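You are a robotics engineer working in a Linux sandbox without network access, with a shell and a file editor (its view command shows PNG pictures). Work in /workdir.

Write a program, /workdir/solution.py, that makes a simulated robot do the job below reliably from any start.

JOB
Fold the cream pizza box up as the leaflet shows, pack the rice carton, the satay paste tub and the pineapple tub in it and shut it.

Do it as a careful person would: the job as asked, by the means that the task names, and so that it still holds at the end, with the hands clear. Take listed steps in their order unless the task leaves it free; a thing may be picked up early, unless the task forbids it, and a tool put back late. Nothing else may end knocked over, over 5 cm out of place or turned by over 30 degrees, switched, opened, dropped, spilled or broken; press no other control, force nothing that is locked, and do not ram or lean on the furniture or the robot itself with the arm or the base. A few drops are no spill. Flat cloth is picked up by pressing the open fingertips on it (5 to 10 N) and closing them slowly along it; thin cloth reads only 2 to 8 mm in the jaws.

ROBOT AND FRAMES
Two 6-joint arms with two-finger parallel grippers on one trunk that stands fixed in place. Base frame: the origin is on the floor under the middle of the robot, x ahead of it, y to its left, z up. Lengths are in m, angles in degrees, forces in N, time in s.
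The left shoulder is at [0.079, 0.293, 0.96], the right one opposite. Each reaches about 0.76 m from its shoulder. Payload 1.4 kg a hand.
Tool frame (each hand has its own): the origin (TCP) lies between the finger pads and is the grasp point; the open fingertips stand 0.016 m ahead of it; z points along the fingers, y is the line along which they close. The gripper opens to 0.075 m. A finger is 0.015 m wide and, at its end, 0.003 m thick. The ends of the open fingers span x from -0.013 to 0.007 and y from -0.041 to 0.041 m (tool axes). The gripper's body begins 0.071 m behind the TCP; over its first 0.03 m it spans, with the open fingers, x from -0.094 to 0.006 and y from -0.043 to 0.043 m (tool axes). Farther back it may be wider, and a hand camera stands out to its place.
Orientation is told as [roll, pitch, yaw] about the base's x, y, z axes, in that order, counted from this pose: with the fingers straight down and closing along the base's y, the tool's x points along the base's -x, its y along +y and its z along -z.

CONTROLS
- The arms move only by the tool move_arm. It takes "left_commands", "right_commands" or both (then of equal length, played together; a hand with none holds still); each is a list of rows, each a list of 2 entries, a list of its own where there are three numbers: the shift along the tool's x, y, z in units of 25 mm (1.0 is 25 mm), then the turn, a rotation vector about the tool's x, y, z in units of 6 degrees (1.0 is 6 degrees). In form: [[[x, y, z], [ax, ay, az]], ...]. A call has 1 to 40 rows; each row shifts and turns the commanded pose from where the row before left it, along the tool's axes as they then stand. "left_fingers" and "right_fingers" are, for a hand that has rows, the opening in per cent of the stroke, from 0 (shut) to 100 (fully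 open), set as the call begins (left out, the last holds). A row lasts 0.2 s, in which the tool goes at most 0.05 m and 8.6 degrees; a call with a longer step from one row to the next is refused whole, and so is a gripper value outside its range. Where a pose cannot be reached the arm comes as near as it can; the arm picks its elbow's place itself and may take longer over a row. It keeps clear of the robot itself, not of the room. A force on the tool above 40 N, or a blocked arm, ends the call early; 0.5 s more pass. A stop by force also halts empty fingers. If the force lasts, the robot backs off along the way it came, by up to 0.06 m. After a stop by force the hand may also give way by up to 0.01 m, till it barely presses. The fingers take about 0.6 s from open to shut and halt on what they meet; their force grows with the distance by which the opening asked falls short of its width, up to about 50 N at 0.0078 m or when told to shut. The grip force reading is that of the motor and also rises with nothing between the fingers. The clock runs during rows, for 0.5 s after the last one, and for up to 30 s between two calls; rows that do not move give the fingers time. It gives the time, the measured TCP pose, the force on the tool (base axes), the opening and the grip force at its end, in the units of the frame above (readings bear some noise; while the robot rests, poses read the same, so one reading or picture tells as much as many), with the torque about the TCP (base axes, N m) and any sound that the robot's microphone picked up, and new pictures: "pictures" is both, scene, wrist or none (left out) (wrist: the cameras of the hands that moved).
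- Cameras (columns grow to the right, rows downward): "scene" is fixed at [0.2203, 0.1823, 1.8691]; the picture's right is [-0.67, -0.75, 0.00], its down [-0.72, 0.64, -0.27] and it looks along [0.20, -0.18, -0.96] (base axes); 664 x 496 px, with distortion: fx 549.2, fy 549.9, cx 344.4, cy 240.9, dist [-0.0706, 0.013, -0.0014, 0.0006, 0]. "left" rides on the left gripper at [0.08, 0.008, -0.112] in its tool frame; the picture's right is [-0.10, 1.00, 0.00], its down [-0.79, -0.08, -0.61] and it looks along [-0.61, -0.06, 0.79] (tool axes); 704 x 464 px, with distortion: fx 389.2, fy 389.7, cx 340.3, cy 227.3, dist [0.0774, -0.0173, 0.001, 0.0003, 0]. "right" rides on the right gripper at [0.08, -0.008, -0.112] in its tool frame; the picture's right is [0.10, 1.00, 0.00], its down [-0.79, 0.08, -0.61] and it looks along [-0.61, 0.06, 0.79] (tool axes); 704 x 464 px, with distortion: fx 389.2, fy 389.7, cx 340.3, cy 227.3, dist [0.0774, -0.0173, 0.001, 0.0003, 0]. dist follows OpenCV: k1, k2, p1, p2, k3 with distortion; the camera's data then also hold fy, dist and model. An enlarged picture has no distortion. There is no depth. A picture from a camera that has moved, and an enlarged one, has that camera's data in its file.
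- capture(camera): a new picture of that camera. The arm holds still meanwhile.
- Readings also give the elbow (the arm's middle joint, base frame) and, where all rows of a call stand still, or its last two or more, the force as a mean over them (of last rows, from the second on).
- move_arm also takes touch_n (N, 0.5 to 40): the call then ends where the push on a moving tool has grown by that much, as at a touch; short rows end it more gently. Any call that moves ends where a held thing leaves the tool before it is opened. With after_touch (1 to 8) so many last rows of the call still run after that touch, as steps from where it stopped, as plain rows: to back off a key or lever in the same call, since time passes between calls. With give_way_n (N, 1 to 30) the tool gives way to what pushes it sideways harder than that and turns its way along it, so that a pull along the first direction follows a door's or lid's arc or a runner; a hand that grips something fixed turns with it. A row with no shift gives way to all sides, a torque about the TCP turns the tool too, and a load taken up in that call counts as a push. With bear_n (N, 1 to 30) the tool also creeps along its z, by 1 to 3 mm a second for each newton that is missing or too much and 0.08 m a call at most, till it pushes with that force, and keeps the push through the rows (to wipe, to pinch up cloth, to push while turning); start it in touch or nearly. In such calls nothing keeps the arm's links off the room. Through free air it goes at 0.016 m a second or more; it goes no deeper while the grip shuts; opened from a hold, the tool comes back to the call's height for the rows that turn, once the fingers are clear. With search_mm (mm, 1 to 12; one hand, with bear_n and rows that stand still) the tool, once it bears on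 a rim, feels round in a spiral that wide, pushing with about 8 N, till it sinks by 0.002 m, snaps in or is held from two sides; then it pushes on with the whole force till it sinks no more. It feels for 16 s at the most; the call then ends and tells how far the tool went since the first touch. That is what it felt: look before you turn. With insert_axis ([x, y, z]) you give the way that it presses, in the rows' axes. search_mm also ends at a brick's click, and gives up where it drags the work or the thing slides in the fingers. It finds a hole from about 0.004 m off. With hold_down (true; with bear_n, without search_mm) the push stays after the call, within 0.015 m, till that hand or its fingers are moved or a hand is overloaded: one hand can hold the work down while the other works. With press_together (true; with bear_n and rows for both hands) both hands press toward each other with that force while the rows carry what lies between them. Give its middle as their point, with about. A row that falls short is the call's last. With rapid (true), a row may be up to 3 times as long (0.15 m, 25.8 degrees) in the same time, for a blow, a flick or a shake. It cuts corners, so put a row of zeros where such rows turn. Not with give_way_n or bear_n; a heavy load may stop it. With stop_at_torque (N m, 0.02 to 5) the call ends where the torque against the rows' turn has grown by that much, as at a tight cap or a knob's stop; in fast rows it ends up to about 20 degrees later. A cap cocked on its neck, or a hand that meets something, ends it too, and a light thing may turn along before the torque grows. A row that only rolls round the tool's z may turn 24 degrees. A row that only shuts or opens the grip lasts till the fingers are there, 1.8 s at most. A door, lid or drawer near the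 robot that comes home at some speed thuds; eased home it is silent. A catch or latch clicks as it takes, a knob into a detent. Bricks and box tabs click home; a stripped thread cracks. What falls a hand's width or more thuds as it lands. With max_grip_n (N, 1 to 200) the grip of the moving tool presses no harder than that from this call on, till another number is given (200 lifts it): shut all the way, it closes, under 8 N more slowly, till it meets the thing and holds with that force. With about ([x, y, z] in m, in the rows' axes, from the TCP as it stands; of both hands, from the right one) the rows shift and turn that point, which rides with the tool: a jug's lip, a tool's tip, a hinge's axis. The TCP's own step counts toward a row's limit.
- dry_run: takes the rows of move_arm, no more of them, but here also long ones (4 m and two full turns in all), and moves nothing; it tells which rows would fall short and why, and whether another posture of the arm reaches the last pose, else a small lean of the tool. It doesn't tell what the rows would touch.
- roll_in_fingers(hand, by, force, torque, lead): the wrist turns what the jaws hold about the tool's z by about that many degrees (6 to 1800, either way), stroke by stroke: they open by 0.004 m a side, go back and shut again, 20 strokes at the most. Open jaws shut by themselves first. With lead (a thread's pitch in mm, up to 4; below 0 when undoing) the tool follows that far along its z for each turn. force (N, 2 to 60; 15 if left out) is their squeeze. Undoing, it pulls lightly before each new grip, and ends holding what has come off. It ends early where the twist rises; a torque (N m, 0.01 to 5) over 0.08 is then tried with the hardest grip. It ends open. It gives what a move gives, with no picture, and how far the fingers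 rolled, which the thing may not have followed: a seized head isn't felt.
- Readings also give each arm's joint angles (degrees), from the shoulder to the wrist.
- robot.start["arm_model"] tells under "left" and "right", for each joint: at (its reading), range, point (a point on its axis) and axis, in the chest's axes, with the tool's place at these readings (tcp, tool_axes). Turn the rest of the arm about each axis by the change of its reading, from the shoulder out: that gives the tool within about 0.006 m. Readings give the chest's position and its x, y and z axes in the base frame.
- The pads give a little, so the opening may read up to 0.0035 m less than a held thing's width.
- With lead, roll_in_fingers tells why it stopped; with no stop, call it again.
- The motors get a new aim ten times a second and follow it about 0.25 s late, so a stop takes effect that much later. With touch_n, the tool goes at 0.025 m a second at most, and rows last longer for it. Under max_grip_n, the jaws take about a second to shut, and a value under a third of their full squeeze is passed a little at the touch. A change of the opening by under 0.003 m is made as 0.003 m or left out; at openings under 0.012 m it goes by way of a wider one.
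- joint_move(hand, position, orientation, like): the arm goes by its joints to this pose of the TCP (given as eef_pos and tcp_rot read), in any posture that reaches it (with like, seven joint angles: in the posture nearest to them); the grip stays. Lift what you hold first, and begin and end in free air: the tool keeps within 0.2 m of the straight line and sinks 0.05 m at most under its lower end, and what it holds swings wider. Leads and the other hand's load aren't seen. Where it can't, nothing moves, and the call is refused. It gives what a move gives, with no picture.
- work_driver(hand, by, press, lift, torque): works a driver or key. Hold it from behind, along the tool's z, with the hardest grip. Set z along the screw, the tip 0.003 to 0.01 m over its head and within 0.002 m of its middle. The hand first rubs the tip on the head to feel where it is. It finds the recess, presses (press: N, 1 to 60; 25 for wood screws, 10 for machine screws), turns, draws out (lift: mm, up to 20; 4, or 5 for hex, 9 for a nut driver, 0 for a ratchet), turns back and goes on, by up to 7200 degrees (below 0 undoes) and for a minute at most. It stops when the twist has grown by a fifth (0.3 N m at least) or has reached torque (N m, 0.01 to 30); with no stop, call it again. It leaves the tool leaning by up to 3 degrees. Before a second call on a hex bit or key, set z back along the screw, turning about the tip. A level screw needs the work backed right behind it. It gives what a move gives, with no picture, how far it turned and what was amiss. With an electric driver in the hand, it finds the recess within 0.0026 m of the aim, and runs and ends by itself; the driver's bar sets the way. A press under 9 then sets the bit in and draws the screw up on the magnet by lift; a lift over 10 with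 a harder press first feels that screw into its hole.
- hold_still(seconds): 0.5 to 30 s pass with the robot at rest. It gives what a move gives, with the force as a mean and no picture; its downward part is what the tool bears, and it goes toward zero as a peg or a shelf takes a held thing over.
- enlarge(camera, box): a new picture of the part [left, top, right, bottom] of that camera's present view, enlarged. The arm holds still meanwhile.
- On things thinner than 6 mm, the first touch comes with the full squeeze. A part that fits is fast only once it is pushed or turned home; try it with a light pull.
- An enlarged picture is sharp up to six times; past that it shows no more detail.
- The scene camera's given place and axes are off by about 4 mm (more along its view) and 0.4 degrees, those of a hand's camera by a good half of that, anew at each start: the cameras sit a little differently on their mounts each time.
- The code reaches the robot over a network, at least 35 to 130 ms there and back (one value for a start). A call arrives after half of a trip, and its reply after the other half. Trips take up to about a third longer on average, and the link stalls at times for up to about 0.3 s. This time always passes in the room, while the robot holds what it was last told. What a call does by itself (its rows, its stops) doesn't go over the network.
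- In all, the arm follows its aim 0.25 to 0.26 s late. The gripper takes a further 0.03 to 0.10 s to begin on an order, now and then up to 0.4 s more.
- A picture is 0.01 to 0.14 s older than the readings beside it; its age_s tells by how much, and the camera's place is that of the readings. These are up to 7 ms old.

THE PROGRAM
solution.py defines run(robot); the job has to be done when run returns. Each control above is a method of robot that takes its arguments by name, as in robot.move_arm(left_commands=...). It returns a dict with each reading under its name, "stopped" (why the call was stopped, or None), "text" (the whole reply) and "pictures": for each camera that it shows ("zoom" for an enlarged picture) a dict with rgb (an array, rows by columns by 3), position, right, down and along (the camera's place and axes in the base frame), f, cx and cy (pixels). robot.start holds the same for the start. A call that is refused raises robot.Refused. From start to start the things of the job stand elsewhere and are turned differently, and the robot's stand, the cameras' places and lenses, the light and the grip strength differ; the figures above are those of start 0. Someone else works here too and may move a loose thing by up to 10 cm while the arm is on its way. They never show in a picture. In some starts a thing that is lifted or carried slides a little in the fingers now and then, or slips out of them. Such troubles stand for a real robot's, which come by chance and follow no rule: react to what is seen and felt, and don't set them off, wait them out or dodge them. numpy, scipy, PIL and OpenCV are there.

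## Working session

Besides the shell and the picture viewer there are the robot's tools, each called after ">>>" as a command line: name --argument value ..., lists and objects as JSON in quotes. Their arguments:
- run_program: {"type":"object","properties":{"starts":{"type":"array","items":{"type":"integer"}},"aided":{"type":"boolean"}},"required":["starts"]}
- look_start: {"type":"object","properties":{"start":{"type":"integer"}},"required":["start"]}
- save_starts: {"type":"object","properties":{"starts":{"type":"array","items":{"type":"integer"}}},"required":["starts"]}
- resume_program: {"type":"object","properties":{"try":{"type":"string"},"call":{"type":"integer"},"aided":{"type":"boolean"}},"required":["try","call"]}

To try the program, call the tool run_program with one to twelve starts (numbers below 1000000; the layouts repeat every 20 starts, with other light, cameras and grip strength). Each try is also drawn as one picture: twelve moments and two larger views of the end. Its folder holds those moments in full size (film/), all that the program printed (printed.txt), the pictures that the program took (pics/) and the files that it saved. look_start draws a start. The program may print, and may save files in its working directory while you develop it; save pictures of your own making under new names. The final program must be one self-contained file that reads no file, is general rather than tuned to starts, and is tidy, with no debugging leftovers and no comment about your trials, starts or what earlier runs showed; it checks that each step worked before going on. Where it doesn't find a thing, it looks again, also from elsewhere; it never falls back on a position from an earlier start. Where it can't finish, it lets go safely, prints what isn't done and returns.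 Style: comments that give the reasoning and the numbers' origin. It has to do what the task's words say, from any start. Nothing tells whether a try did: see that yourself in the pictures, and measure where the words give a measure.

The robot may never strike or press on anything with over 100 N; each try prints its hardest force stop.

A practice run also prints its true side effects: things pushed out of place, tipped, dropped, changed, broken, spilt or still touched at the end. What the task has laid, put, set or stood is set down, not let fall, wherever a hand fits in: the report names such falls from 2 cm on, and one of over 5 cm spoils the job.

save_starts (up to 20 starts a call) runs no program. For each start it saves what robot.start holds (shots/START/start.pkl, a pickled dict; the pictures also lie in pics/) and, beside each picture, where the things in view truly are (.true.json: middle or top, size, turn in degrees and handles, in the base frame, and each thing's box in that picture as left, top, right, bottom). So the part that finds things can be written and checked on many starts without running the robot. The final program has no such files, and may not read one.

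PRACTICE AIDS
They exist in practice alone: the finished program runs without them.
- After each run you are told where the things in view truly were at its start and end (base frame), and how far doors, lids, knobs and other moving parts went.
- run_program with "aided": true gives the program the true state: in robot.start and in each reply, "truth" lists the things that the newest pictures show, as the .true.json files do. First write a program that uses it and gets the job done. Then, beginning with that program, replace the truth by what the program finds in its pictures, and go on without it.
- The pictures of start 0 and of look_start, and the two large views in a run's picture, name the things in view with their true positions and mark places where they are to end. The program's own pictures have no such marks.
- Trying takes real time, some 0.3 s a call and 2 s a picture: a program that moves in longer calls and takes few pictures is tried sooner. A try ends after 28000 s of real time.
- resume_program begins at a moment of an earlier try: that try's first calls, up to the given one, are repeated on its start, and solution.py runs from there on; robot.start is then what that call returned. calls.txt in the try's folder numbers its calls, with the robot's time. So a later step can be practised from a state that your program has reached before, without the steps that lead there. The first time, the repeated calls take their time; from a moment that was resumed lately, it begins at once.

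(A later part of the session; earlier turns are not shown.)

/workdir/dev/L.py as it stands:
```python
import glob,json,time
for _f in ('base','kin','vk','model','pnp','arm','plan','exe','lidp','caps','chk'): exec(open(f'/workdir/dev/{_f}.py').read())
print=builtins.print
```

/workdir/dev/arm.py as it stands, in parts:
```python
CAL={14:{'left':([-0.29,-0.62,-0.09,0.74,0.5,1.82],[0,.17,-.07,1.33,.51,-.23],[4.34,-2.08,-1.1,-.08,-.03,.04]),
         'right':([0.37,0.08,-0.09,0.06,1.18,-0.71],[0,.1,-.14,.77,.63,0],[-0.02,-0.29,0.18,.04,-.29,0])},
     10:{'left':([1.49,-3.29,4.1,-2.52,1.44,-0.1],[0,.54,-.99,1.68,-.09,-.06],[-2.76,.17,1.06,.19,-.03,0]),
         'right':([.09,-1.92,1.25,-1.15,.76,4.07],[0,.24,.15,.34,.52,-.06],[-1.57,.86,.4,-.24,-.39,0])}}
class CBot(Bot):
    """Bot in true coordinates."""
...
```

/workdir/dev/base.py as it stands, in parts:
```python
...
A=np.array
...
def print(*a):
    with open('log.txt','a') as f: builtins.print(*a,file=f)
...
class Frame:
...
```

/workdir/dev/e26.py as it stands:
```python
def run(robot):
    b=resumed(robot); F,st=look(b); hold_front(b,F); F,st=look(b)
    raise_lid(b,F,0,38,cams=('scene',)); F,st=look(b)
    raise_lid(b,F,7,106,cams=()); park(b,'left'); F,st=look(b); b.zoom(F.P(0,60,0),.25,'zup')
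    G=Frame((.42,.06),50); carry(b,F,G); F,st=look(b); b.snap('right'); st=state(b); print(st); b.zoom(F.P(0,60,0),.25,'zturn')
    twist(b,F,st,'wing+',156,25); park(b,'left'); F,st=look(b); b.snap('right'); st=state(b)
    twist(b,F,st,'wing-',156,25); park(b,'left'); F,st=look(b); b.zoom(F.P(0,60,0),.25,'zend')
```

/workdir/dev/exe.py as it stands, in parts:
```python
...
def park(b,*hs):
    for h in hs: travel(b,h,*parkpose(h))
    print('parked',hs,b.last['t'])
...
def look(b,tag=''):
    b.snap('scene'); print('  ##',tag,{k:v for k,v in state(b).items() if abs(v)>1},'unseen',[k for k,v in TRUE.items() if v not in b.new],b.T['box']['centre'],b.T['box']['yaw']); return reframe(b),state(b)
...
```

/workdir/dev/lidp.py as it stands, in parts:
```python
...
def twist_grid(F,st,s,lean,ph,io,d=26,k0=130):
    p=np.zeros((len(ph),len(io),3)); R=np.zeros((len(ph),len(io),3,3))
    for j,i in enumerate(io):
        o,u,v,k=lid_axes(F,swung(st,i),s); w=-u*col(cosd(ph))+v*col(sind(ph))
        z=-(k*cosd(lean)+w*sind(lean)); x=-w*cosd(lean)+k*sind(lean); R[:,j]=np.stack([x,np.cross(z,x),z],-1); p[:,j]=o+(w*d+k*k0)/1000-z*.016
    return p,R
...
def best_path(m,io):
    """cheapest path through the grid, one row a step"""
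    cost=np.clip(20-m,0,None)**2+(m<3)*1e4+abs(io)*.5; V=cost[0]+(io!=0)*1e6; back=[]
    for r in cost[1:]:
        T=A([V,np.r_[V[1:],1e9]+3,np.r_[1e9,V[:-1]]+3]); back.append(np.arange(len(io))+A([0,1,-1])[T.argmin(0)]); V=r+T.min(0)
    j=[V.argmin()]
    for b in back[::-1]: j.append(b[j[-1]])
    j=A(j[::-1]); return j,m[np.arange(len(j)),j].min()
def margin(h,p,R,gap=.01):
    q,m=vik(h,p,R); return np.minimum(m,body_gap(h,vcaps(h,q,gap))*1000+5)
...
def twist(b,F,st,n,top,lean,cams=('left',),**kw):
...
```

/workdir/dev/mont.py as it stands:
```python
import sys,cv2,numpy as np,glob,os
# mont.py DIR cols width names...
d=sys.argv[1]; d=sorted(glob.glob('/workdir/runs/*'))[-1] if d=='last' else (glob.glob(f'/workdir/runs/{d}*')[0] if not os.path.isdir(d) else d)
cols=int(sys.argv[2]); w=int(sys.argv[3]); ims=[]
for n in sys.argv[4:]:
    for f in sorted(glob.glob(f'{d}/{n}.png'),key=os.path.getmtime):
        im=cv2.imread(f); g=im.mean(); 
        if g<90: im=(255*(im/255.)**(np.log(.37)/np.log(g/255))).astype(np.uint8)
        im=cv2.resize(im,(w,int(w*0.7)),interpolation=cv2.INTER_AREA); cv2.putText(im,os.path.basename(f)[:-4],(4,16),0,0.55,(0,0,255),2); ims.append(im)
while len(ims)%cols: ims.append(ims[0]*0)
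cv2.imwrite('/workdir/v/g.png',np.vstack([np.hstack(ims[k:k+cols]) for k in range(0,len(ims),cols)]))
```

>>> resume_program --try "049_start14" --call 472 --aided true

```text
start 14: the program ran to its end; ended at 758 s after 114 calls; force stops 0; side effects: kit box front is still touched; kit box inner is still touched; picture: runs/052_start14/film.png
truly, at the start (base frame, m): cream pizza box middle [0.385, 0.036, 0.742], turned -4.0 degrees; rice carton middle [0.541, -0.269, 0.764], turned -99.0 degrees; cream pizza box inside top [0.385, 0.038, 0.743], turned -4.0 degrees; satay paste tub middle [0.37, -0.243, 0.765], turned -99.0 degrees; pineapple tub middle [0.454, -0.256, 0.765], turned -99.0 degrees; cream pizza box left side middle [0.281, 0.043, 0.742], turned to -0.0 degrees (shut 90.0, open 0.0); cream pizza box left back ear middle [0.288, 0.151, 0.742], turned to -0.0 degrees (shut 90.0, open 0.0); rice kit board middle [0.454, -0.256, 0.744], turned -99.0 degrees; cream pizza box back wall middle [0.392, 0.145, 0.742], turned to -0.0 degrees (shut 90.0, open 0.0); cream pizza box inner wall middle [0.374, -0.124, 0.742], turned to 0.0 degrees (shut 90.0, open 0.0); cream pizza box wall top middle [0.376, -0.099, 0.742], turned to 0.0 degrees (shut 90.0, open 0.0); cream pizza box left front ear middle [0.274, -0.069, 0.742], turned to -0.0 degrees (shut 90.0, open 0.0); cream pizza box front wall middle [0.377, -0.073, 0.742], turned to -0.0 degrees (shut 90.0, open 0.0); cream pizza box right side middle [0.489, 0.029, 0.742], turned to -0.0 degrees (shut 90.0, open 0.0); cream pizza box left lid wing middle [0.305, 0.258, 0.741], turned to 0.0 degrees (shut 90.0, open 0.0); cream pizza box right back ear middle [0.496, 0.137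, 0.742], turned to -0.0 degrees (shut 90.0, open 0.0)
truly, at the end (base frame, m): cream pizza box middle [0.427, 0.057, 0.743], turned 49.0 degrees; rice carton middle [0.541, -0.269, 0.764], turned -99.0 degrees; cream pizza box inside top [0.425, 0.059, 0.744], turned 49.0 degrees; satay paste tub middle [0.37, -0.243, 0.765], turned -99.0 degrees; pineapple tub middle [0.454, -0.256, 0.765], turned -99.0 degrees; cream pizza box inner wall middle [0.487, 0.005, 0.767], turned to 91.2 degrees (shut 90.0, open 0.0); cream pizza box front wall middle [0.492, 0.001, 0.767], turned to 89.5 degrees (shut 90.0, open 0.0); cream pizza box wall top middle [0.489, 0.003, 0.789], turned to 89.4 degrees (shut 90.0, open 0.0); cream pizza box left front ear middle [0.455, -0.037, 0.766], turned to 89.6 degrees (shut 90.0, open 0.0); cream pizza box left side middle [0.373, -0.004, 0.765], turned to 89.9 degrees (shut 90.0, open 0.0); cream pizza box right side middle [0.48, 0.12, 0.766], turned to 89.1 degrees (shut 90.0, open 0.0); cream pizza box left back ear middle [0.327, 0.069, 0.764], turned to 91.6 degrees (shut 90.0, open 0.0); cream pizza box right back ear middle [0.401, 0.154, 0.765], turned to 92.7 degrees (shut 90.0, open 0.0); cream pizza box back wall middle [0.346, 0.127, 0.752], turned to 28.4 degrees (shut 90.0, open 0.0); pizza box leaflet middle [0.722, -0.009, 0.873], turned -93.0 degrees; rice kit board middle [0.454, -0.256, 0.744], turned -99.0 degrees
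truly, parts that move: cream pizza box left side turns from 90 (shut) to 0 (open) degrees: -0 at the start, -0 to 90 on the way, 89.9 at the end; cream pizza box left back ear turns from 90 (shut) to 0 (open) degrees: -0 at the start, -0 to 91.8 on the way, 91.6 at the end; cream pizza box back wall turns from 90 (shut) to 0 (open) degrees: -0 at the start, -0 to 30.5 on the way, 28.4 at the end; cream pizza box inner wall turns from 90 (shut) to 0 (open) degrees: 0 at the start, 0 to 91.2 on the way, 91.2 at the end; cream pizza box wall top turns from 90 (shut) to 0 (open) degrees: 0 at the start, 0 to 90 on the way, 89.4 at the end; cream pizza box left front ear turns from 90 (shut) to 0 (open) degrees: -0 at the start, -0 to 90 on the way, 89.6 at the end; cream pizza box front wall turns from 90 (shut) to 0 (open) degrees: -0 at the start, -0 to 90.5 on the way, 89.5 at the end; cream pizza box right side turns from 90 (shut) to 0 (open) degrees: -0 at the start, -0 to 89.2 on the way, 89.1 at the end
```

```bash
cd /workdir; dev/lg | tail -n +16
```

```text
  ## lid106_4 t 662.5 back=0.4? lid=26.6 flap=1.7 wing-=0.9 wing+=0.9 box [ 0.1 -1.   3. ] -3.0 1
 l t 665.0 [ -0.3 173.  212.8] [ -0.5 203.1 194.2] F [-0.  1.  0.]
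  ## lid106_7 t 665.0 back=0.4? lid=27.8 flap=2.0 wing-=0.9 wing+=0.9 box [ 0.1 -1.   3. ] -3.0 1
 l t 667.4 [  1.3  94.9 248.4] [  1.1 123.2 227.1] F [1. 0. 0.]
  ## lid106_10 t 667.4 back=0.4? lid=28.4 flap=2.0 wing-=0.9 wing+=0.9 box [ 0.1 -1.   3. ] -3.0 1
 l t 669.5 [  2.2  23.8 252.6] [  2.4  49.7 228.5] F [-1.  1.  0.]
  ## lid106_13 t 669.5 back=0.4? lid=28.2 flap=1.9 wing-=0.9 wing+=0.9 box [ 0.1 -1.   2. ] -3.0 1
 l t 670.6 [  2.9   8.1 249.3] [  3.1  33.5 224.6] F [3. 0. 1.]
  ## lid106_16 t 670.6 back=0.4? lid=28.2 flap=1.9 wing-=0.9 wing+=0.9 box [ 0.1 -1.   2. ] -3.0 0
parked ('left',) 677.9
  ##  {'front': 89.7, 'top': 89.9, 'inner': 90.7, 'back': 30.5, 'lid': 11.5, 'flap': 1.4, 'side-': 90.0, 'side+': 89.2, 'fear-': 89.6, 'bear-': 91.7, 'bear+': 92.7} unseen ['lid', 'fear+', 'wing-', 'w
  ##  {'front': 89.5, 'top': 89.8, 'inner': 90.8, 'back': 30.2, 'lid': 11.5, 'flap': 1.4, 'side-': 90.0, 'side+': 89.2, 'fear-': 89.6, 'bear-': 91.7, 'bear+': 92.7} unseen ['lid', 'fear+', 'wing-', 'w
{'front': 89.5, 'top': 89.8, 'inner': 90.8, 'back': 30.2, 'lid': 11.5, 'flap': 1.4, 'side-': 90.0, 'side+': 89.2, 'fear-': 89.6, 'bear-': 91.7, 'bear+': 92.7, 'wing-': 0.9, 'wing+': 0.9}
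twist wing+ margin 10 [ 0  6  6  6  6  6  6  6  6  6  6  6  6  6  6  6  6  6  6  6 12]
  ## wing+0 t 691.8 back=30.2? lid=11.4 flap=1.4 wing-=0.9? wing+=0.9 box [0. 0. 4.] 51.0 1
 l t 693.7 [103.4 220.8 111.2] [103.4 222.2 109.7] F [ 0.  0. -0.] gap 0.0021 53.9
24 l t 695.6 [100.5 201.8 129.2] [101.3 203.3 127.9] F [-2. -0. -0.] gap 0.0021 53.9
      M [0.01 0.03 0.18] rot err 1.7
  ## wing+1 t 695.6 back=30.2? lid=12.8 flap=1.4 wing-=0.9? wing+=21.6 box [-0.1 -1.4  4. ] 51.0 1
47 l t 697.6 [ 95.1 195.4 134.6] [ 96.6 196.5 133.6] F [ 2. -0. -0.] gap 0.0021 53.9
      M [-0.09  0.05  0.21] rot err 1.6
  ## wing+4 t 697.6 back=30.2? lid=13.6 flap=1.4 wing-=0.9? wing+=44.7 box [-0.1 -1.4  3. ] 51.0 1
71 l t 699.6 [ 85.8 191.3 138.8] [ 87.8 191.9 138.3] F [ 0. -1. -0.] gap 0.0021 54.3
      M [-0.08  0.06  0.16] rot err 1.4
  ## wing+7 t 699.6 back=30.2? lid=14.1 flap=1.4 wing-=0.9? wing+=68.5 box [-0.1 -1.4  3. ] 51.0 1
94 l t 701.6 [ 74.9 190.7 139.4] [ 77.  190.6 139.4] F [0. 2. 0.] gap 0.0021 53.9
      M [-0.19 -0.01  0.1 ] rot err 1.2
  ## wing+10 t 701.6 back=30.2? lid=14.6 flap=1.4 wing-=0.9? wing+=92.4 box [-0.1 -1.4  3. ] 51.0 1
117 l t 703.6 [ 66.2 193.  137.6] [ 68.  192.3 138.2] F [ 0. -1.  0.] gap 0.0021 54.5
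      M [-0.08  0.03  0.1 ] rot err 1.1
  ## wing+13 t 703.6 back=30.2? lid=14.6 flap=1.4 wing-=0.9 wing+=115.6 box [-0.1 -1.4  3. ] 50.0 1
140 l t 705.5 [ 57.3 198.  133.1] [ 58.7 196.8 134.2] F [ 1. -1.  2.] gap 0.0021 53.8
      M [-0.16  0.11 -0.04] rot err 1.1
  ## wing+16 t 705.5 back=30.2? lid=14.9 flap=1.4 wing-=0.9 wing+=139.2 box [-0.1 -1.4  3. ] 50.0 1
156 l t 707.1 [ 53.5 190.5 138.5] [ 54.4 188.9 139.6] F [2. 1. 0.] gap 0.0021 54.1
      M [-0.22  0.07  0.14] rot err 1.3
  ## wing+19 t 707.1 back=30.2? lid=16.6 flap=-9.6 wing-=0.9 wing+=153.8 box [-0.1 -1.4  3. ] 50.0 1
  ## wing+rel t 714.6 back=30.2? lid=11.5 flap=-1.3 wing-=0.9? wing+=81.4 box [-0.1 -1.4  3. ] 50.0 1
parked ('left',) 719.2
  ##  {'front': 89.5, 'top': 89.4, 'inner': 91.2, 'back': 30.3, 'lid': 11.5, 'flap': -1.3, 'side-': 90.0, 'side+': 89.1, 'fear-': 89.6, 'fear+': 89.6, 'bear-': 91.7, 'bear+': 92.7, 'wing+': 81.4} unse
twist wing- margin -7 [ 0  6 12 18 18 18 18 18 18 18 18 18 18 18 18 18 18 18 18 18 18]
   >> left hand out of reach, approached as far as the arm can: row 23 (row 23: the arm would meet the robot's body; short by 0.011 m and 6.0 degrees)
   >> left hand out of reach, approached as far as the arm can: row 3 (row 3: the arm would meet the robot's body; short by 0.009 m and 0.0 degrees)
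  ## wing-0 t 730.2 back=30.3? lid=12.2 flap=-1.3 wing-=0.9 wing+=81.4? box [ 0.8 -7.2  3. ] 49.0 1
 l t 732.4 [-79.3 226.4 136.2]  F [-1.  0.  0.]
24 l t 734.2 [-69.8 177.3 162.9]  F [ 0.  0. -0.]
      M [-0.02 -0.02  0.01] rot err 10.2
  ## wing-1 t 734.2 back=30.3? lid=10.9 flap=-1.3 wing-=0.9 wing+=81.4? box [ 0.8 -7.2  3. ] 49.0 1
47 l t 736.2 [-60.3 171.5 165. ]  F [ 0.  1. -0.]
      M [ 0.   -0.07  0.  ] rot err 10.2
  ## wing-4 t 736.2 back=30.3? lid=10.9 flap=-1.3 wing-=0.9 wing+=81.4? box [ 1.6 -6.5  3. ] 49.0 1
71 l t 738.2 [-50.6 169.5 165.8]  F [-0. -1. -1.]
      M [0.03 0.   0.01] rot err 10.2
  ## wing-7 t 738.2 back=30.3? lid=10.9 flap=-1.3 wing-=0.9 wing+=81.4 box [ 1.6 -6.5  3. ] 49.0 1
94 l t 740.2 [-41.9 171.3 164. ]  F [-0.  0.  0.]
      M [ 0.01 -0.01 -0.03] rot err 10.5
  ## wing-10 t 740.2 back=30.3? lid=10.9 flap=-1.3 wing-=0.9 wing+=81.4 box [ 1.6 -6.5  3. ] 49.0 1
117 l t 742.3 [-34.  177.7 161.9]  F [ 0. -2.  1.]
      M [0.02 0.01 0.  ] rot err 10.6
  ## wing-13 t 742.3 back=30.3? lid=10.9 flap=-1.3 wing-=0.9 wing+=81.4 box [ 1.6 -6.5  3. ] 49.0 1
140 l t 744.3 [-29.1 186.9 158. ]  F [0. 0. 0.]
      M [ 0.03  0.01 -0.02] rot err 10.7
  ## wing-16 t 744.3 back=30.3? lid=10.9 flap=-1.3 wing-=0.9 wing+=81.4 box [ 1.6 -6.5  3. ] 49.0 1
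156 l t 745.9 [-27.4 193.7 154.9]  F [ 2. -2.  0.]
      M [ 0.05  0.08 -0.02] rot err 10.8
  ## wing-19 t 745.9 back=30.3? lid=10.9 flap=-1.3 wing-=0.9 wing+=81.4 box [ 0.9 -5.8  3. ] 49.0 1
  ## wing-rel t 753.3 back=30.3? lid=10.9 flap=-1.3 wing-=0.9 wing+=81.4? box [ 0.9 -5.8  3. ] 49.0 1
parked ('left',) 757.9
  ##  {'front': 89.5, 'top': 89.4, 'inner': 91.2, 'back': 28.4, 'lid': 10.9, 'flap': -1.3, 'side-': 89.9, 'side+': 89.1, 'fear-': 89.6, 'fear+': 89.6, 'bear-': 91.6, 'bear+': 92.7, 'wing+': 81.4} unse
```

```bash
cd /workdir
cat > dev/at <<'E'
#!/usr/bin/env python3
# at NNN TIME -> writes dev/cmd.py with the commanded poses then; prints the call
import sys,glob,pickle,subprocess
d=glob.glob(f'/workdir/runs/{sys.argv[1]}*')[0]; t=float(sys.argv[2]); f=open(d+'/data.pkl','rb'); best=None
while True:
    try: c,r=pickle.load(f)
    except EOFError: break
    if r['t']<=t+.01: best=c,r['t']
open('/workdir/dev/cmd.py','w').write('CMD={'+','.join(f"'{h}':(A({p.round(5).tolist()}),Rot.from_matrix({R.round(6).tolist()}).as_matrix())" for h,(p,R) in best[0].items())+'}\n')
print(d.split('/')[-1],best[1],subprocess.run(f'grep -m1 " {best[1]} s" {d}/calls.txt',shell=True,capture_output=True,text=True).stdout[:100])
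E
chmod +x dev/at; sed -i 's#dev/lidp.py dev/\$1#dev/lidp.py dev/cmd.py dev/$1#' dev/mk; dev/at 052 719.2; dev/at 052 677.9; python3 dev/mont.py last 3 600 zup zturn zend lwing+0 lwing+19 lwing+rel
```

```text
052_start14 719.2 552 719.2 s move_arm

052_start14 677.9 513 677.9 s move_arm
```

View /workdir/v/g.png

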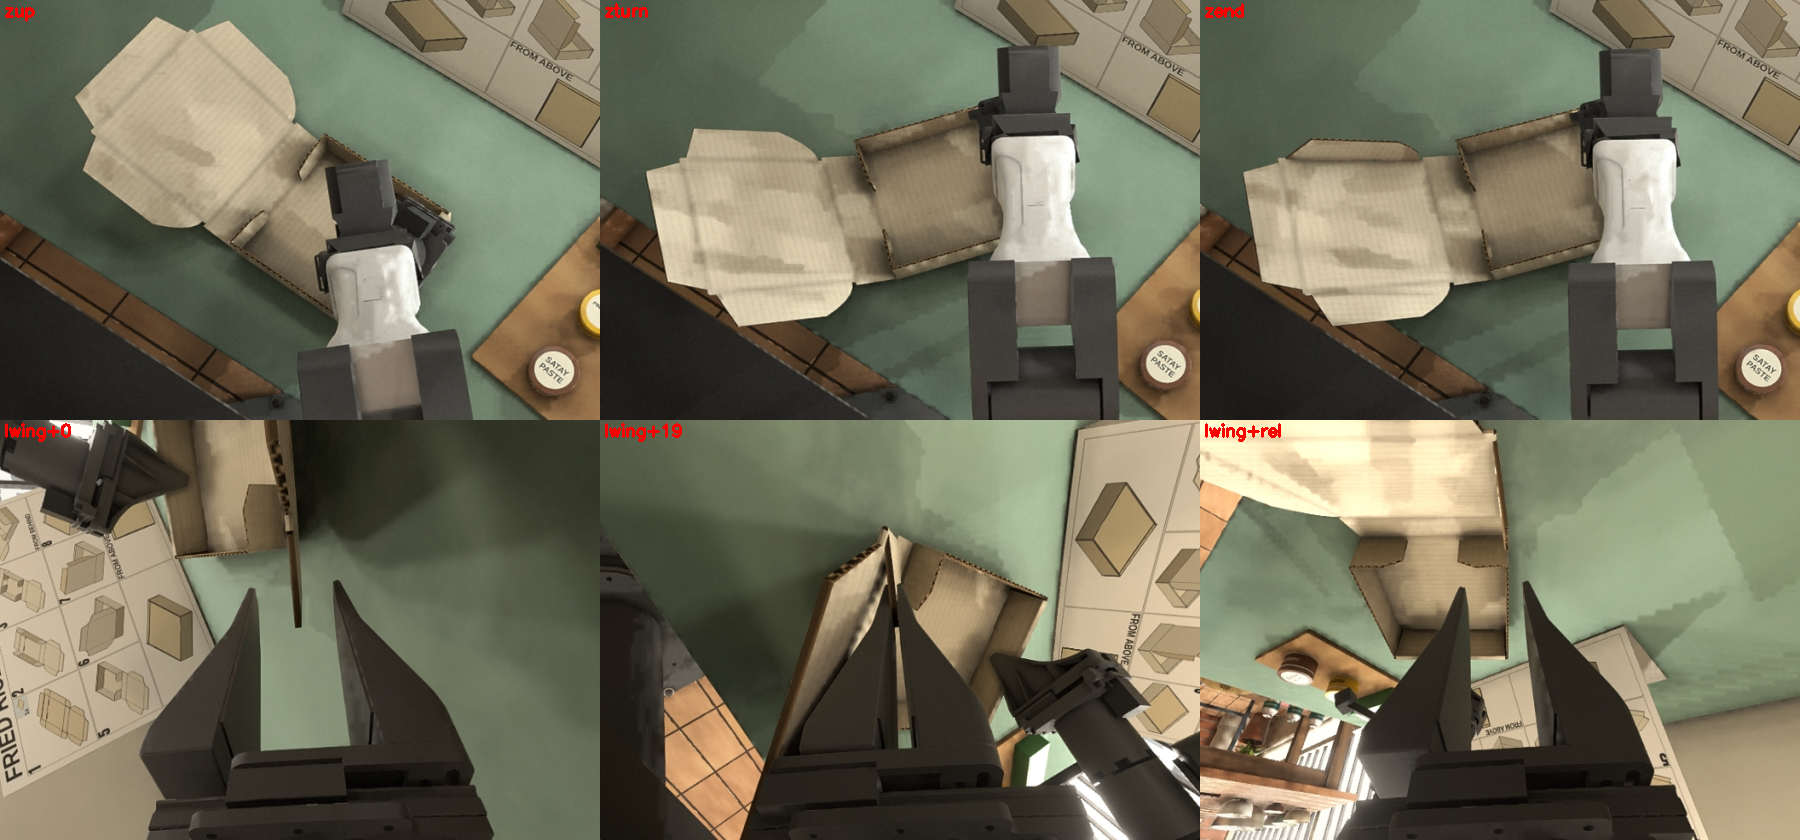

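```bash
cd /workdir; dev/at 052 719.2; cat >> dev/lidp.py <<'E'
def again(robot,cal=14):
    b=CBot(robot,CAL[cal]); b.cmd=dict(CMD); return b
E
cat > dev/e27.py <<'E'
def run(robot):
    b=again(robot); F,st=look(b); st={'back':30.3,'lid':11.5,'wing+':81.4}
    twist(b,F,st,'wing+',168,30,d=29,k0=133); park(b,'left'); F,s=look(b); st['wing+']=s['wing+']
    twist(b,F,st,'wing+',180,38,d=29,k0=133); park(b,'left'); F,s=look(b)
E
python3 - <<'E'
exec(open('/workdir/dev/L.py').read())
F=Frame((.42,.058),50); st={'back':30.3,'lid':11.5}; io=np.arange(-36,25,6)
for top,lean in ((168,30),(180,38)):
    ph=np.linspace(81,top,13); p,R=twist_grid(F,st,1,lean,ph,io,29,133); j,m=best_path(margin('left',p,R),io); print(io[j],m)
E
dev/mk e27
```

```text
052_start14 719.2 552 719.2 s move_arm

[ 0  0  0  6  6  6  6  6  6  6  6 12 12] 18.216916292905807
[ 0  0  0  0  6  6  6  6  6 12 12 12 18] 18.367148220539093
```

>>> resume_program --try "052_start14" --call 552 --aided true

```text
start 14: the program ran to its end; ended at 783 s after 49 calls; force stops 0; side effects: kit box front is still touched; kit box inner is still touched; picture: runs/053_start14/film.png
truly, at the start (base frame, m): cream pizza box middle [0.385, 0.036, 0.742], turned -4.0 degrees; rice carton middle [0.541, -0.269, 0.764], turned -99.0 degrees; cream pizza box inside top [0.385, 0.038, 0.743], turned -4.0 degrees; satay paste tub middle [0.37, -0.243, 0.765], turned -99.0 degrees; pineapple tub middle [0.454, -0.256, 0.765], turned -99.0 degrees; cream pizza box left side middle [0.281, 0.043, 0.742], turned to -0.0 degrees (shut 90.0, open 0.0); cream pizza box left back ear middle [0.288, 0.151, 0.742], turned to -0.0 degrees (shut 90.0, open 0.0); rice kit board middle [0.454, -0.256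, 0.744], turned -99.0 degrees; cream pizza box back wall middle [0.392, 0.145, 0.742], turned to -0.0 degrees (shut 90.0, open 0.0); cream pizza box inner wall middle [0.374, -0.124, 0.742], turned to 0.0 degrees (shut 90.0, open 0.0); cream pizza box wall top middle [0.376, -0.099, 0.742], turned to 0.0 degrees (shut 90.0, open 0.0); cream pizza box left front ear middle [0.274, -0.069, 0.742], turned to -0.0 degrees (shut 90.0, open 0.0); cream pizza box front wall middle [0.377, -0.073, 0.742], turned to -0.0 degrees (shut 90.0, open 0.0); cream pizza box right side middle [0.489, 0.029, 0.742], turned to -0.0 degrees (shut 90.0, open 0.0); cream pizza box left lid wing middle [0.305, 0.258, 0.741], turned to 0.0 degrees (shut 90.0, open 0.0); cream pizza box right back ear middle [0.496, 0.137, 0.742], turned to -0.0 degrees (shut 90.0, open 0.0)
truly, at the end (base frame, m): cream pizza box middle [0.425, 0.062, 0.744], turned 48.0 degrees; rice carton middle [0.541, -0.269, 0.764], turned -99.0 degrees; cream pizza box inside top [0.424, 0.063, 0.745], turned 48.0 degrees; satay paste tub middle [0.37, -0.243, 0.765], turned -99.0 degrees; pineapple tub middle [0.454, -0.256, 0.765], turned -99.0 degrees; cream pizza box inner wall middle [0.484, 0.008, 0.767], turned to 91.3 degrees (shut 90.0, open 0.0); cream pizza box front wall middle [0.489, 0.004, 0.767], turned to 89.5 degrees (shut 90.0, open 0.0); cream pizza box wall top middle [0.486, 0.005, 0.789], turned to 89.3 degrees (shut 90.0, open 0.0); cream pizza box left front ear middle [0.451, -0.033, 0.765], turned to 89.6 degrees (shut 90.0, open 0.0); cream pizza box right front ear middle [0.522, 0.045, 0.768], turned to 89.6 degrees (shut 90.0, open 0.0); cream pizza box left side middle [0.37, 0.001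, 0.764], turned to 89.9 degrees (shut 90.0, open 0.0); cream pizza box right side middle [0.48, 0.122, 0.769], turned to 89.1 degrees (shut 90.0, open 0.0); cream pizza box left back ear middle [0.326, 0.076, 0.765], turned to 91.6 degrees (shut 90.0, open 0.0); cream pizza box right back ear middle [0.402, 0.159, 0.768], turned to 92.7 degrees (shut 90.0, open 0.0); cream pizza box back wall middle [0.346, 0.133, 0.755], turned to 30.3 degrees (shut 90.0, open 0.0); cream pizza box lid flap middle [0.228, 0.235, 0.885], turned to -7.2 degrees (shut 90.0, open 0.0)
truly, parts that move: cream pizza box left side turns from 90 (shut) to 0 (open) degrees: -0 at the start, -0 to 90 on the way, 89.9 at the end; cream pizza box left back ear turns from 90 (shut) to 0 (open) degrees: -0 at the start, -0 to 91.8 on the way, 91.6 at the end; cream pizza box back wall turns from 90 (shut) to 0 (open) degrees: -0 at the start, -0 to 37 on the way, 30.3 at the end; cream pizza box inner wall turns from 90 (shut) to 0 (open) degrees: 0 at the start, 0 to 91.3 on the way, 91.3 at the end; cream pizza box wall top turns from 90 (shut) to 0 (open) degrees: 0 at the start, 0 to 90 on the way, 89.3 at the end; cream pizza box left front ear turns from 90 (shut) to 0 (open) degrees: -0 at the start, -0 to 90 on the way, 89.6 at the end; cream pizza box front wall turns from 90 (shut) to 0 (open) degrees: -0 at the start, -0 to 90.5 on the way, 89.5 at the end; cream pizza box right side turns from 90 (shut) to 0 (open) degrees: -0 at the start, -0 to 89.2 on the way, 89.1 at the end
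```

```bash
cd /workdir; dev/lg
```

```text
  ##  {'front': 89.5, 'top': 89.4, 'inner': 91.2, 'back': 30.3, 'flap': -1.3, 'side-': 90.0, 'side+': 89.1, 'fear-': 89.6, 'bear-': 91.7, 'bear+': 92.7} unseen ['lid', 'fear+', 'wing-', 'wing+'] [0.42
twist wing+ margin 18 [ 0  0  0  0  6  6  6  6  6  6 12 12]
  ## wing+0 t 727.2 back=30.3? lid=11.4 flap=-1.3  wing+=81.4 box [0. 0. 3.] 50.0 1
 l t 729.2 [ 80.  203.9 133.4]  F [ 1.  0. -1.] gap 0.0018 53.9
105 l t 731.0 [ 68.8 205.2 131.8]  F [1. 0. 1.] gap 0.0018 53.8
      M [-0.03  0.03  0.11] rot err 0.9
  ## wing+1 t 731.0 back=29.0 lid=12.5 flap=-1.3 wing-=0.9 wing+=103.6 box [0. 0. 3.] 50.0 1
129 l t 733.0 [ 58.4 195.4 138.3]  F [ 0. -2.  0.] gap 0.0018 54.3
      M [-0.05  0.04  0.03] rot err 1.0
  ## wing+4 t 733.0 back=33.4? lid=14.0 flap=-1.3 wing-=0.9 wing+=126.9 box [ 0.6 -0.8  3. ] 50.0 1
152 l t 735.1 [ 51.8 202.9 132.1]  F [ 1. -0.  1.] gap 0.0018 54.3
      M [-0.03  0.09  0.16] rot err 1.2
  ## wing+7 t 735.1 back=33.5 lid=13.5 flap=-1.3 wing-=0.9 wing+=150.0 box [ 1.4 -0.1  3. ] 49.0 1
168 l t 736.7 [ 50.1 196.6 137.4]  F [ 1. -0. -1.] gap 0.002 54.1
      M [-0.27  0.17  0.44] rot err 3.3
  ## wing+10 t 736.7 back=37.0? lid=14.9 flap=-20.9 wing-=0.9 wing+=162.4 box [2.2 0.5 3. ] 49.0 1
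  ## wing+rel t 744.7 back=37.0? lid=11.0 flap=-7.1 wing-=0.9? wing+=89.3 box [ 1.4 -0.1  3. ] 50.0 1
parked ('left',) 749.4
  ##  {'front': 89.5, 'top': 89.4, 'inner': 91.3, 'back': 27.7, 'lid': 11.0, 'flap': -7.1, 'side-': 89.9, 'side+': 89.1, 'fear-': 89.6, 'fear+': 89.6, 'bear-': 91.6, 'bear+': 92.7, 'wing+': 89.3} unse
twist wing+ margin 20 [ 0  0  0  0  6  6  6  6  6 12 12 12 18]
  ## wing+0 t 758.7 back=27.7 lid=11.0 flap=-7.1 wing-=0.9? wing+=89.3 box [0. 0. 3.] 50.0 1
 l t 760.7 [ 75.5 205.9 134. ]  F [ 0. -1.  0.] gap 0.0017 53.8
112 l t 762.5 [ 63.9 208.  130.8]  F [ 1. -1.  2.] gap 0.0017 54.4
      M [-0.01 -0.04  0.12] rot err 1.3
  ## wing+1 t 762.5 back=26.3 lid=12.2 flap=-7.1 wing-=0.9 wing+=109.2 box [0. 0. 3.] 49.0 1
135 l t 764.5 [ 55.7 198.7 136.2]  F [-0. -1. -1.] gap 0.0017 54.3
      M [ 0.03 -0.08  0.12] rot err 1.5
  ## wing+4 t 764.5 back=31.6 lid=12.6 flap=-7.1 wing-=0.9 wing+=130.7 box [0.8 0.6 3. ] 49.0 1
157 l t 766.5 [ 51.  192.7 139.9]  F [ 0. -0.  0.] gap 0.0017 53.9
      M [-0.07 -0.11  0.19] rot err 1.7
  ## wing+7 t 766.5 back=35.9 lid=14.2 flap=-7.1 wing-=0.9 wing+=151.4 box [2.2 0.5 3. ] 48.0 0
   >> stopped in row 6 (left hand): the held thing left the tool; the commanded pose is now the measured one
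STOP stopped in row 6 (left hand): the held thing left the tool; the commanded pose is now the measured one
180 l t 769.6 [ 47.9 190.1 142.2]  F [-1. -1.  1.]
      M [ 0.02 -0.01 -0.02] rot err 0.6
  ## wing+10 t 769.6 back=30.2? lid=11.3 flap=-7.2 wing-=-1.4 wing+=91.1 box [ 2.1 -0.9  4. ] 48.0 2
  ## wing+rel t 777.9 back=30.3 lid=11.3 flap=-7.2 wing-=-1.4? wing+=78.2 box [ 2.1 -0.9  4. ] 48.0 2
parked ('left',) 783.0
  ##  {'front': 89.5, 'top': 89.3, 'inner': 91.3, 'back': 30.3, 'lid': 11.3, 'flap': -7.2, 'side-': 89.9, 'side+': 89.1, 'fear-': 89.6, 'fear+': 89.6, 'bear-': 91.6, 'bear+': 92.7, 'wing-': -1.4, 'win
```

```bash
cd /workdir; ls; ls dev; wc -l dev/*.py; cat dev/mk; cat dev/at; cat dev/lg
```

```text
__pycache__
dev
pics
runs
shots
solution.py
start0
v
L.py
arm.py
at
base.py
call
caps.pkl
caps.py
chk.py
cmd.py
dump.py
e1.py
e10.py
e11.py
e12.py
e13.py
e14.py
e15.py
e16.py
e17.py
e18.py
e19.py
e2.py
e20.py
e21.py
e22.py
e23.py
e24.py
e25.py
e26.py
e27.py
e3.py
e4.py
e5.py
e6.py
e7.py
e8.py
e9.py
exe.py
kin.py
lg
lidp.py
mk
model.py
mont.py
plan.py
pnp.py
rect.py
rect2.py
top.py
vk.py
    3 dev/L.py
   62 dev/arm.py
  101 dev/base.py
   10 dev/caps.py
   55 dev/chk.py
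    1 dev/cmd.py
    7 dev/dump.py
   15 dev/e1.py
   15 dev/e10.py
   20 dev/e11.py
   17 dev/e12.py
   30 dev/e13.py
   23 dev/e14.py
   12 dev/e15.py
   23 dev/e16.py
   32 dev/e17.py
   32 dev/e18.py
    3 dev/e19.py
   28 dev/e2.py
    6 dev/e20.py
    4 dev/e21.py
    5 dev/e22.py
    5 dev/e23.py
    5 dev/e24.py
    3 dev/e25.py
    7 dev/e26.py
    4 dev/e27.py
   36 dev/e3.py
   19 dev/e4.py
   19 dev/e5.py
   21 dev/e6.py
   18 dev/e7.py
   27 dev/e8.py
   17 dev/e9.py
   93 dev/exe.py
   42 dev/kin.py
   64 dev/lidp.py
   52 dev/model.py
   11 dev/mont.py
  157 dev/plan.py
   49 dev/pnp.py
   21 dev/rect.py
   21 dev/rect2.py
   12 dev/top.py
   86 dev/vk.py
 1293 total
#!/bin/bash
cd /workdir; cat dev/base.py dev/kin.py dev/vk.py dev/model.py dev/pnp.py dev/arm.py dev/plan.py dev/exe.py dev/lidp.py dev/cmd.py dev/$1.py > solution.py; python3 -m py_compile solution.py
#!/usr/bin/env python3
# at NNN TIME -> writes dev/cmd.py with the commanded poses then; prints the call
import sys,glob,pickle,subprocess
d=glob.glob(f'/workdir/runs/{sys.argv[1]}*')[0]; t=float(sys.argv[2]); f=open(d+'/data.pkl','rb'); best=None
while True:
    try: c,r=pickle.load(f)
    except EOFError: break
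    if r['t']<=t+.01: best=c,r['t']
open('/workdir/dev/cmd.py','w').write('CMD={'+','.join(f"'{h}':(A({p.round(5).tolist()}),Rot.from_matrix({R.round(6).tolist()}).as_matrix())" for h,(p,R) in best[0].items())+'}\n')
print(d.split('/')[-1],best[1],subprocess.run(f'grep -m1 " {best[1]} s" {d}/calls.txt',shell=True,capture_output=True,text=True).stdout[:100])
#!/bin/bash
d=$(ls -d /workdir/runs/* | tail -1); [ -n "$1" ] && d=$(ls -d /workdir/runs/$1* | head -1); cut -c1-200 $d/log.txt; tail -5 $d/printed.txt | cut -c1-300
```

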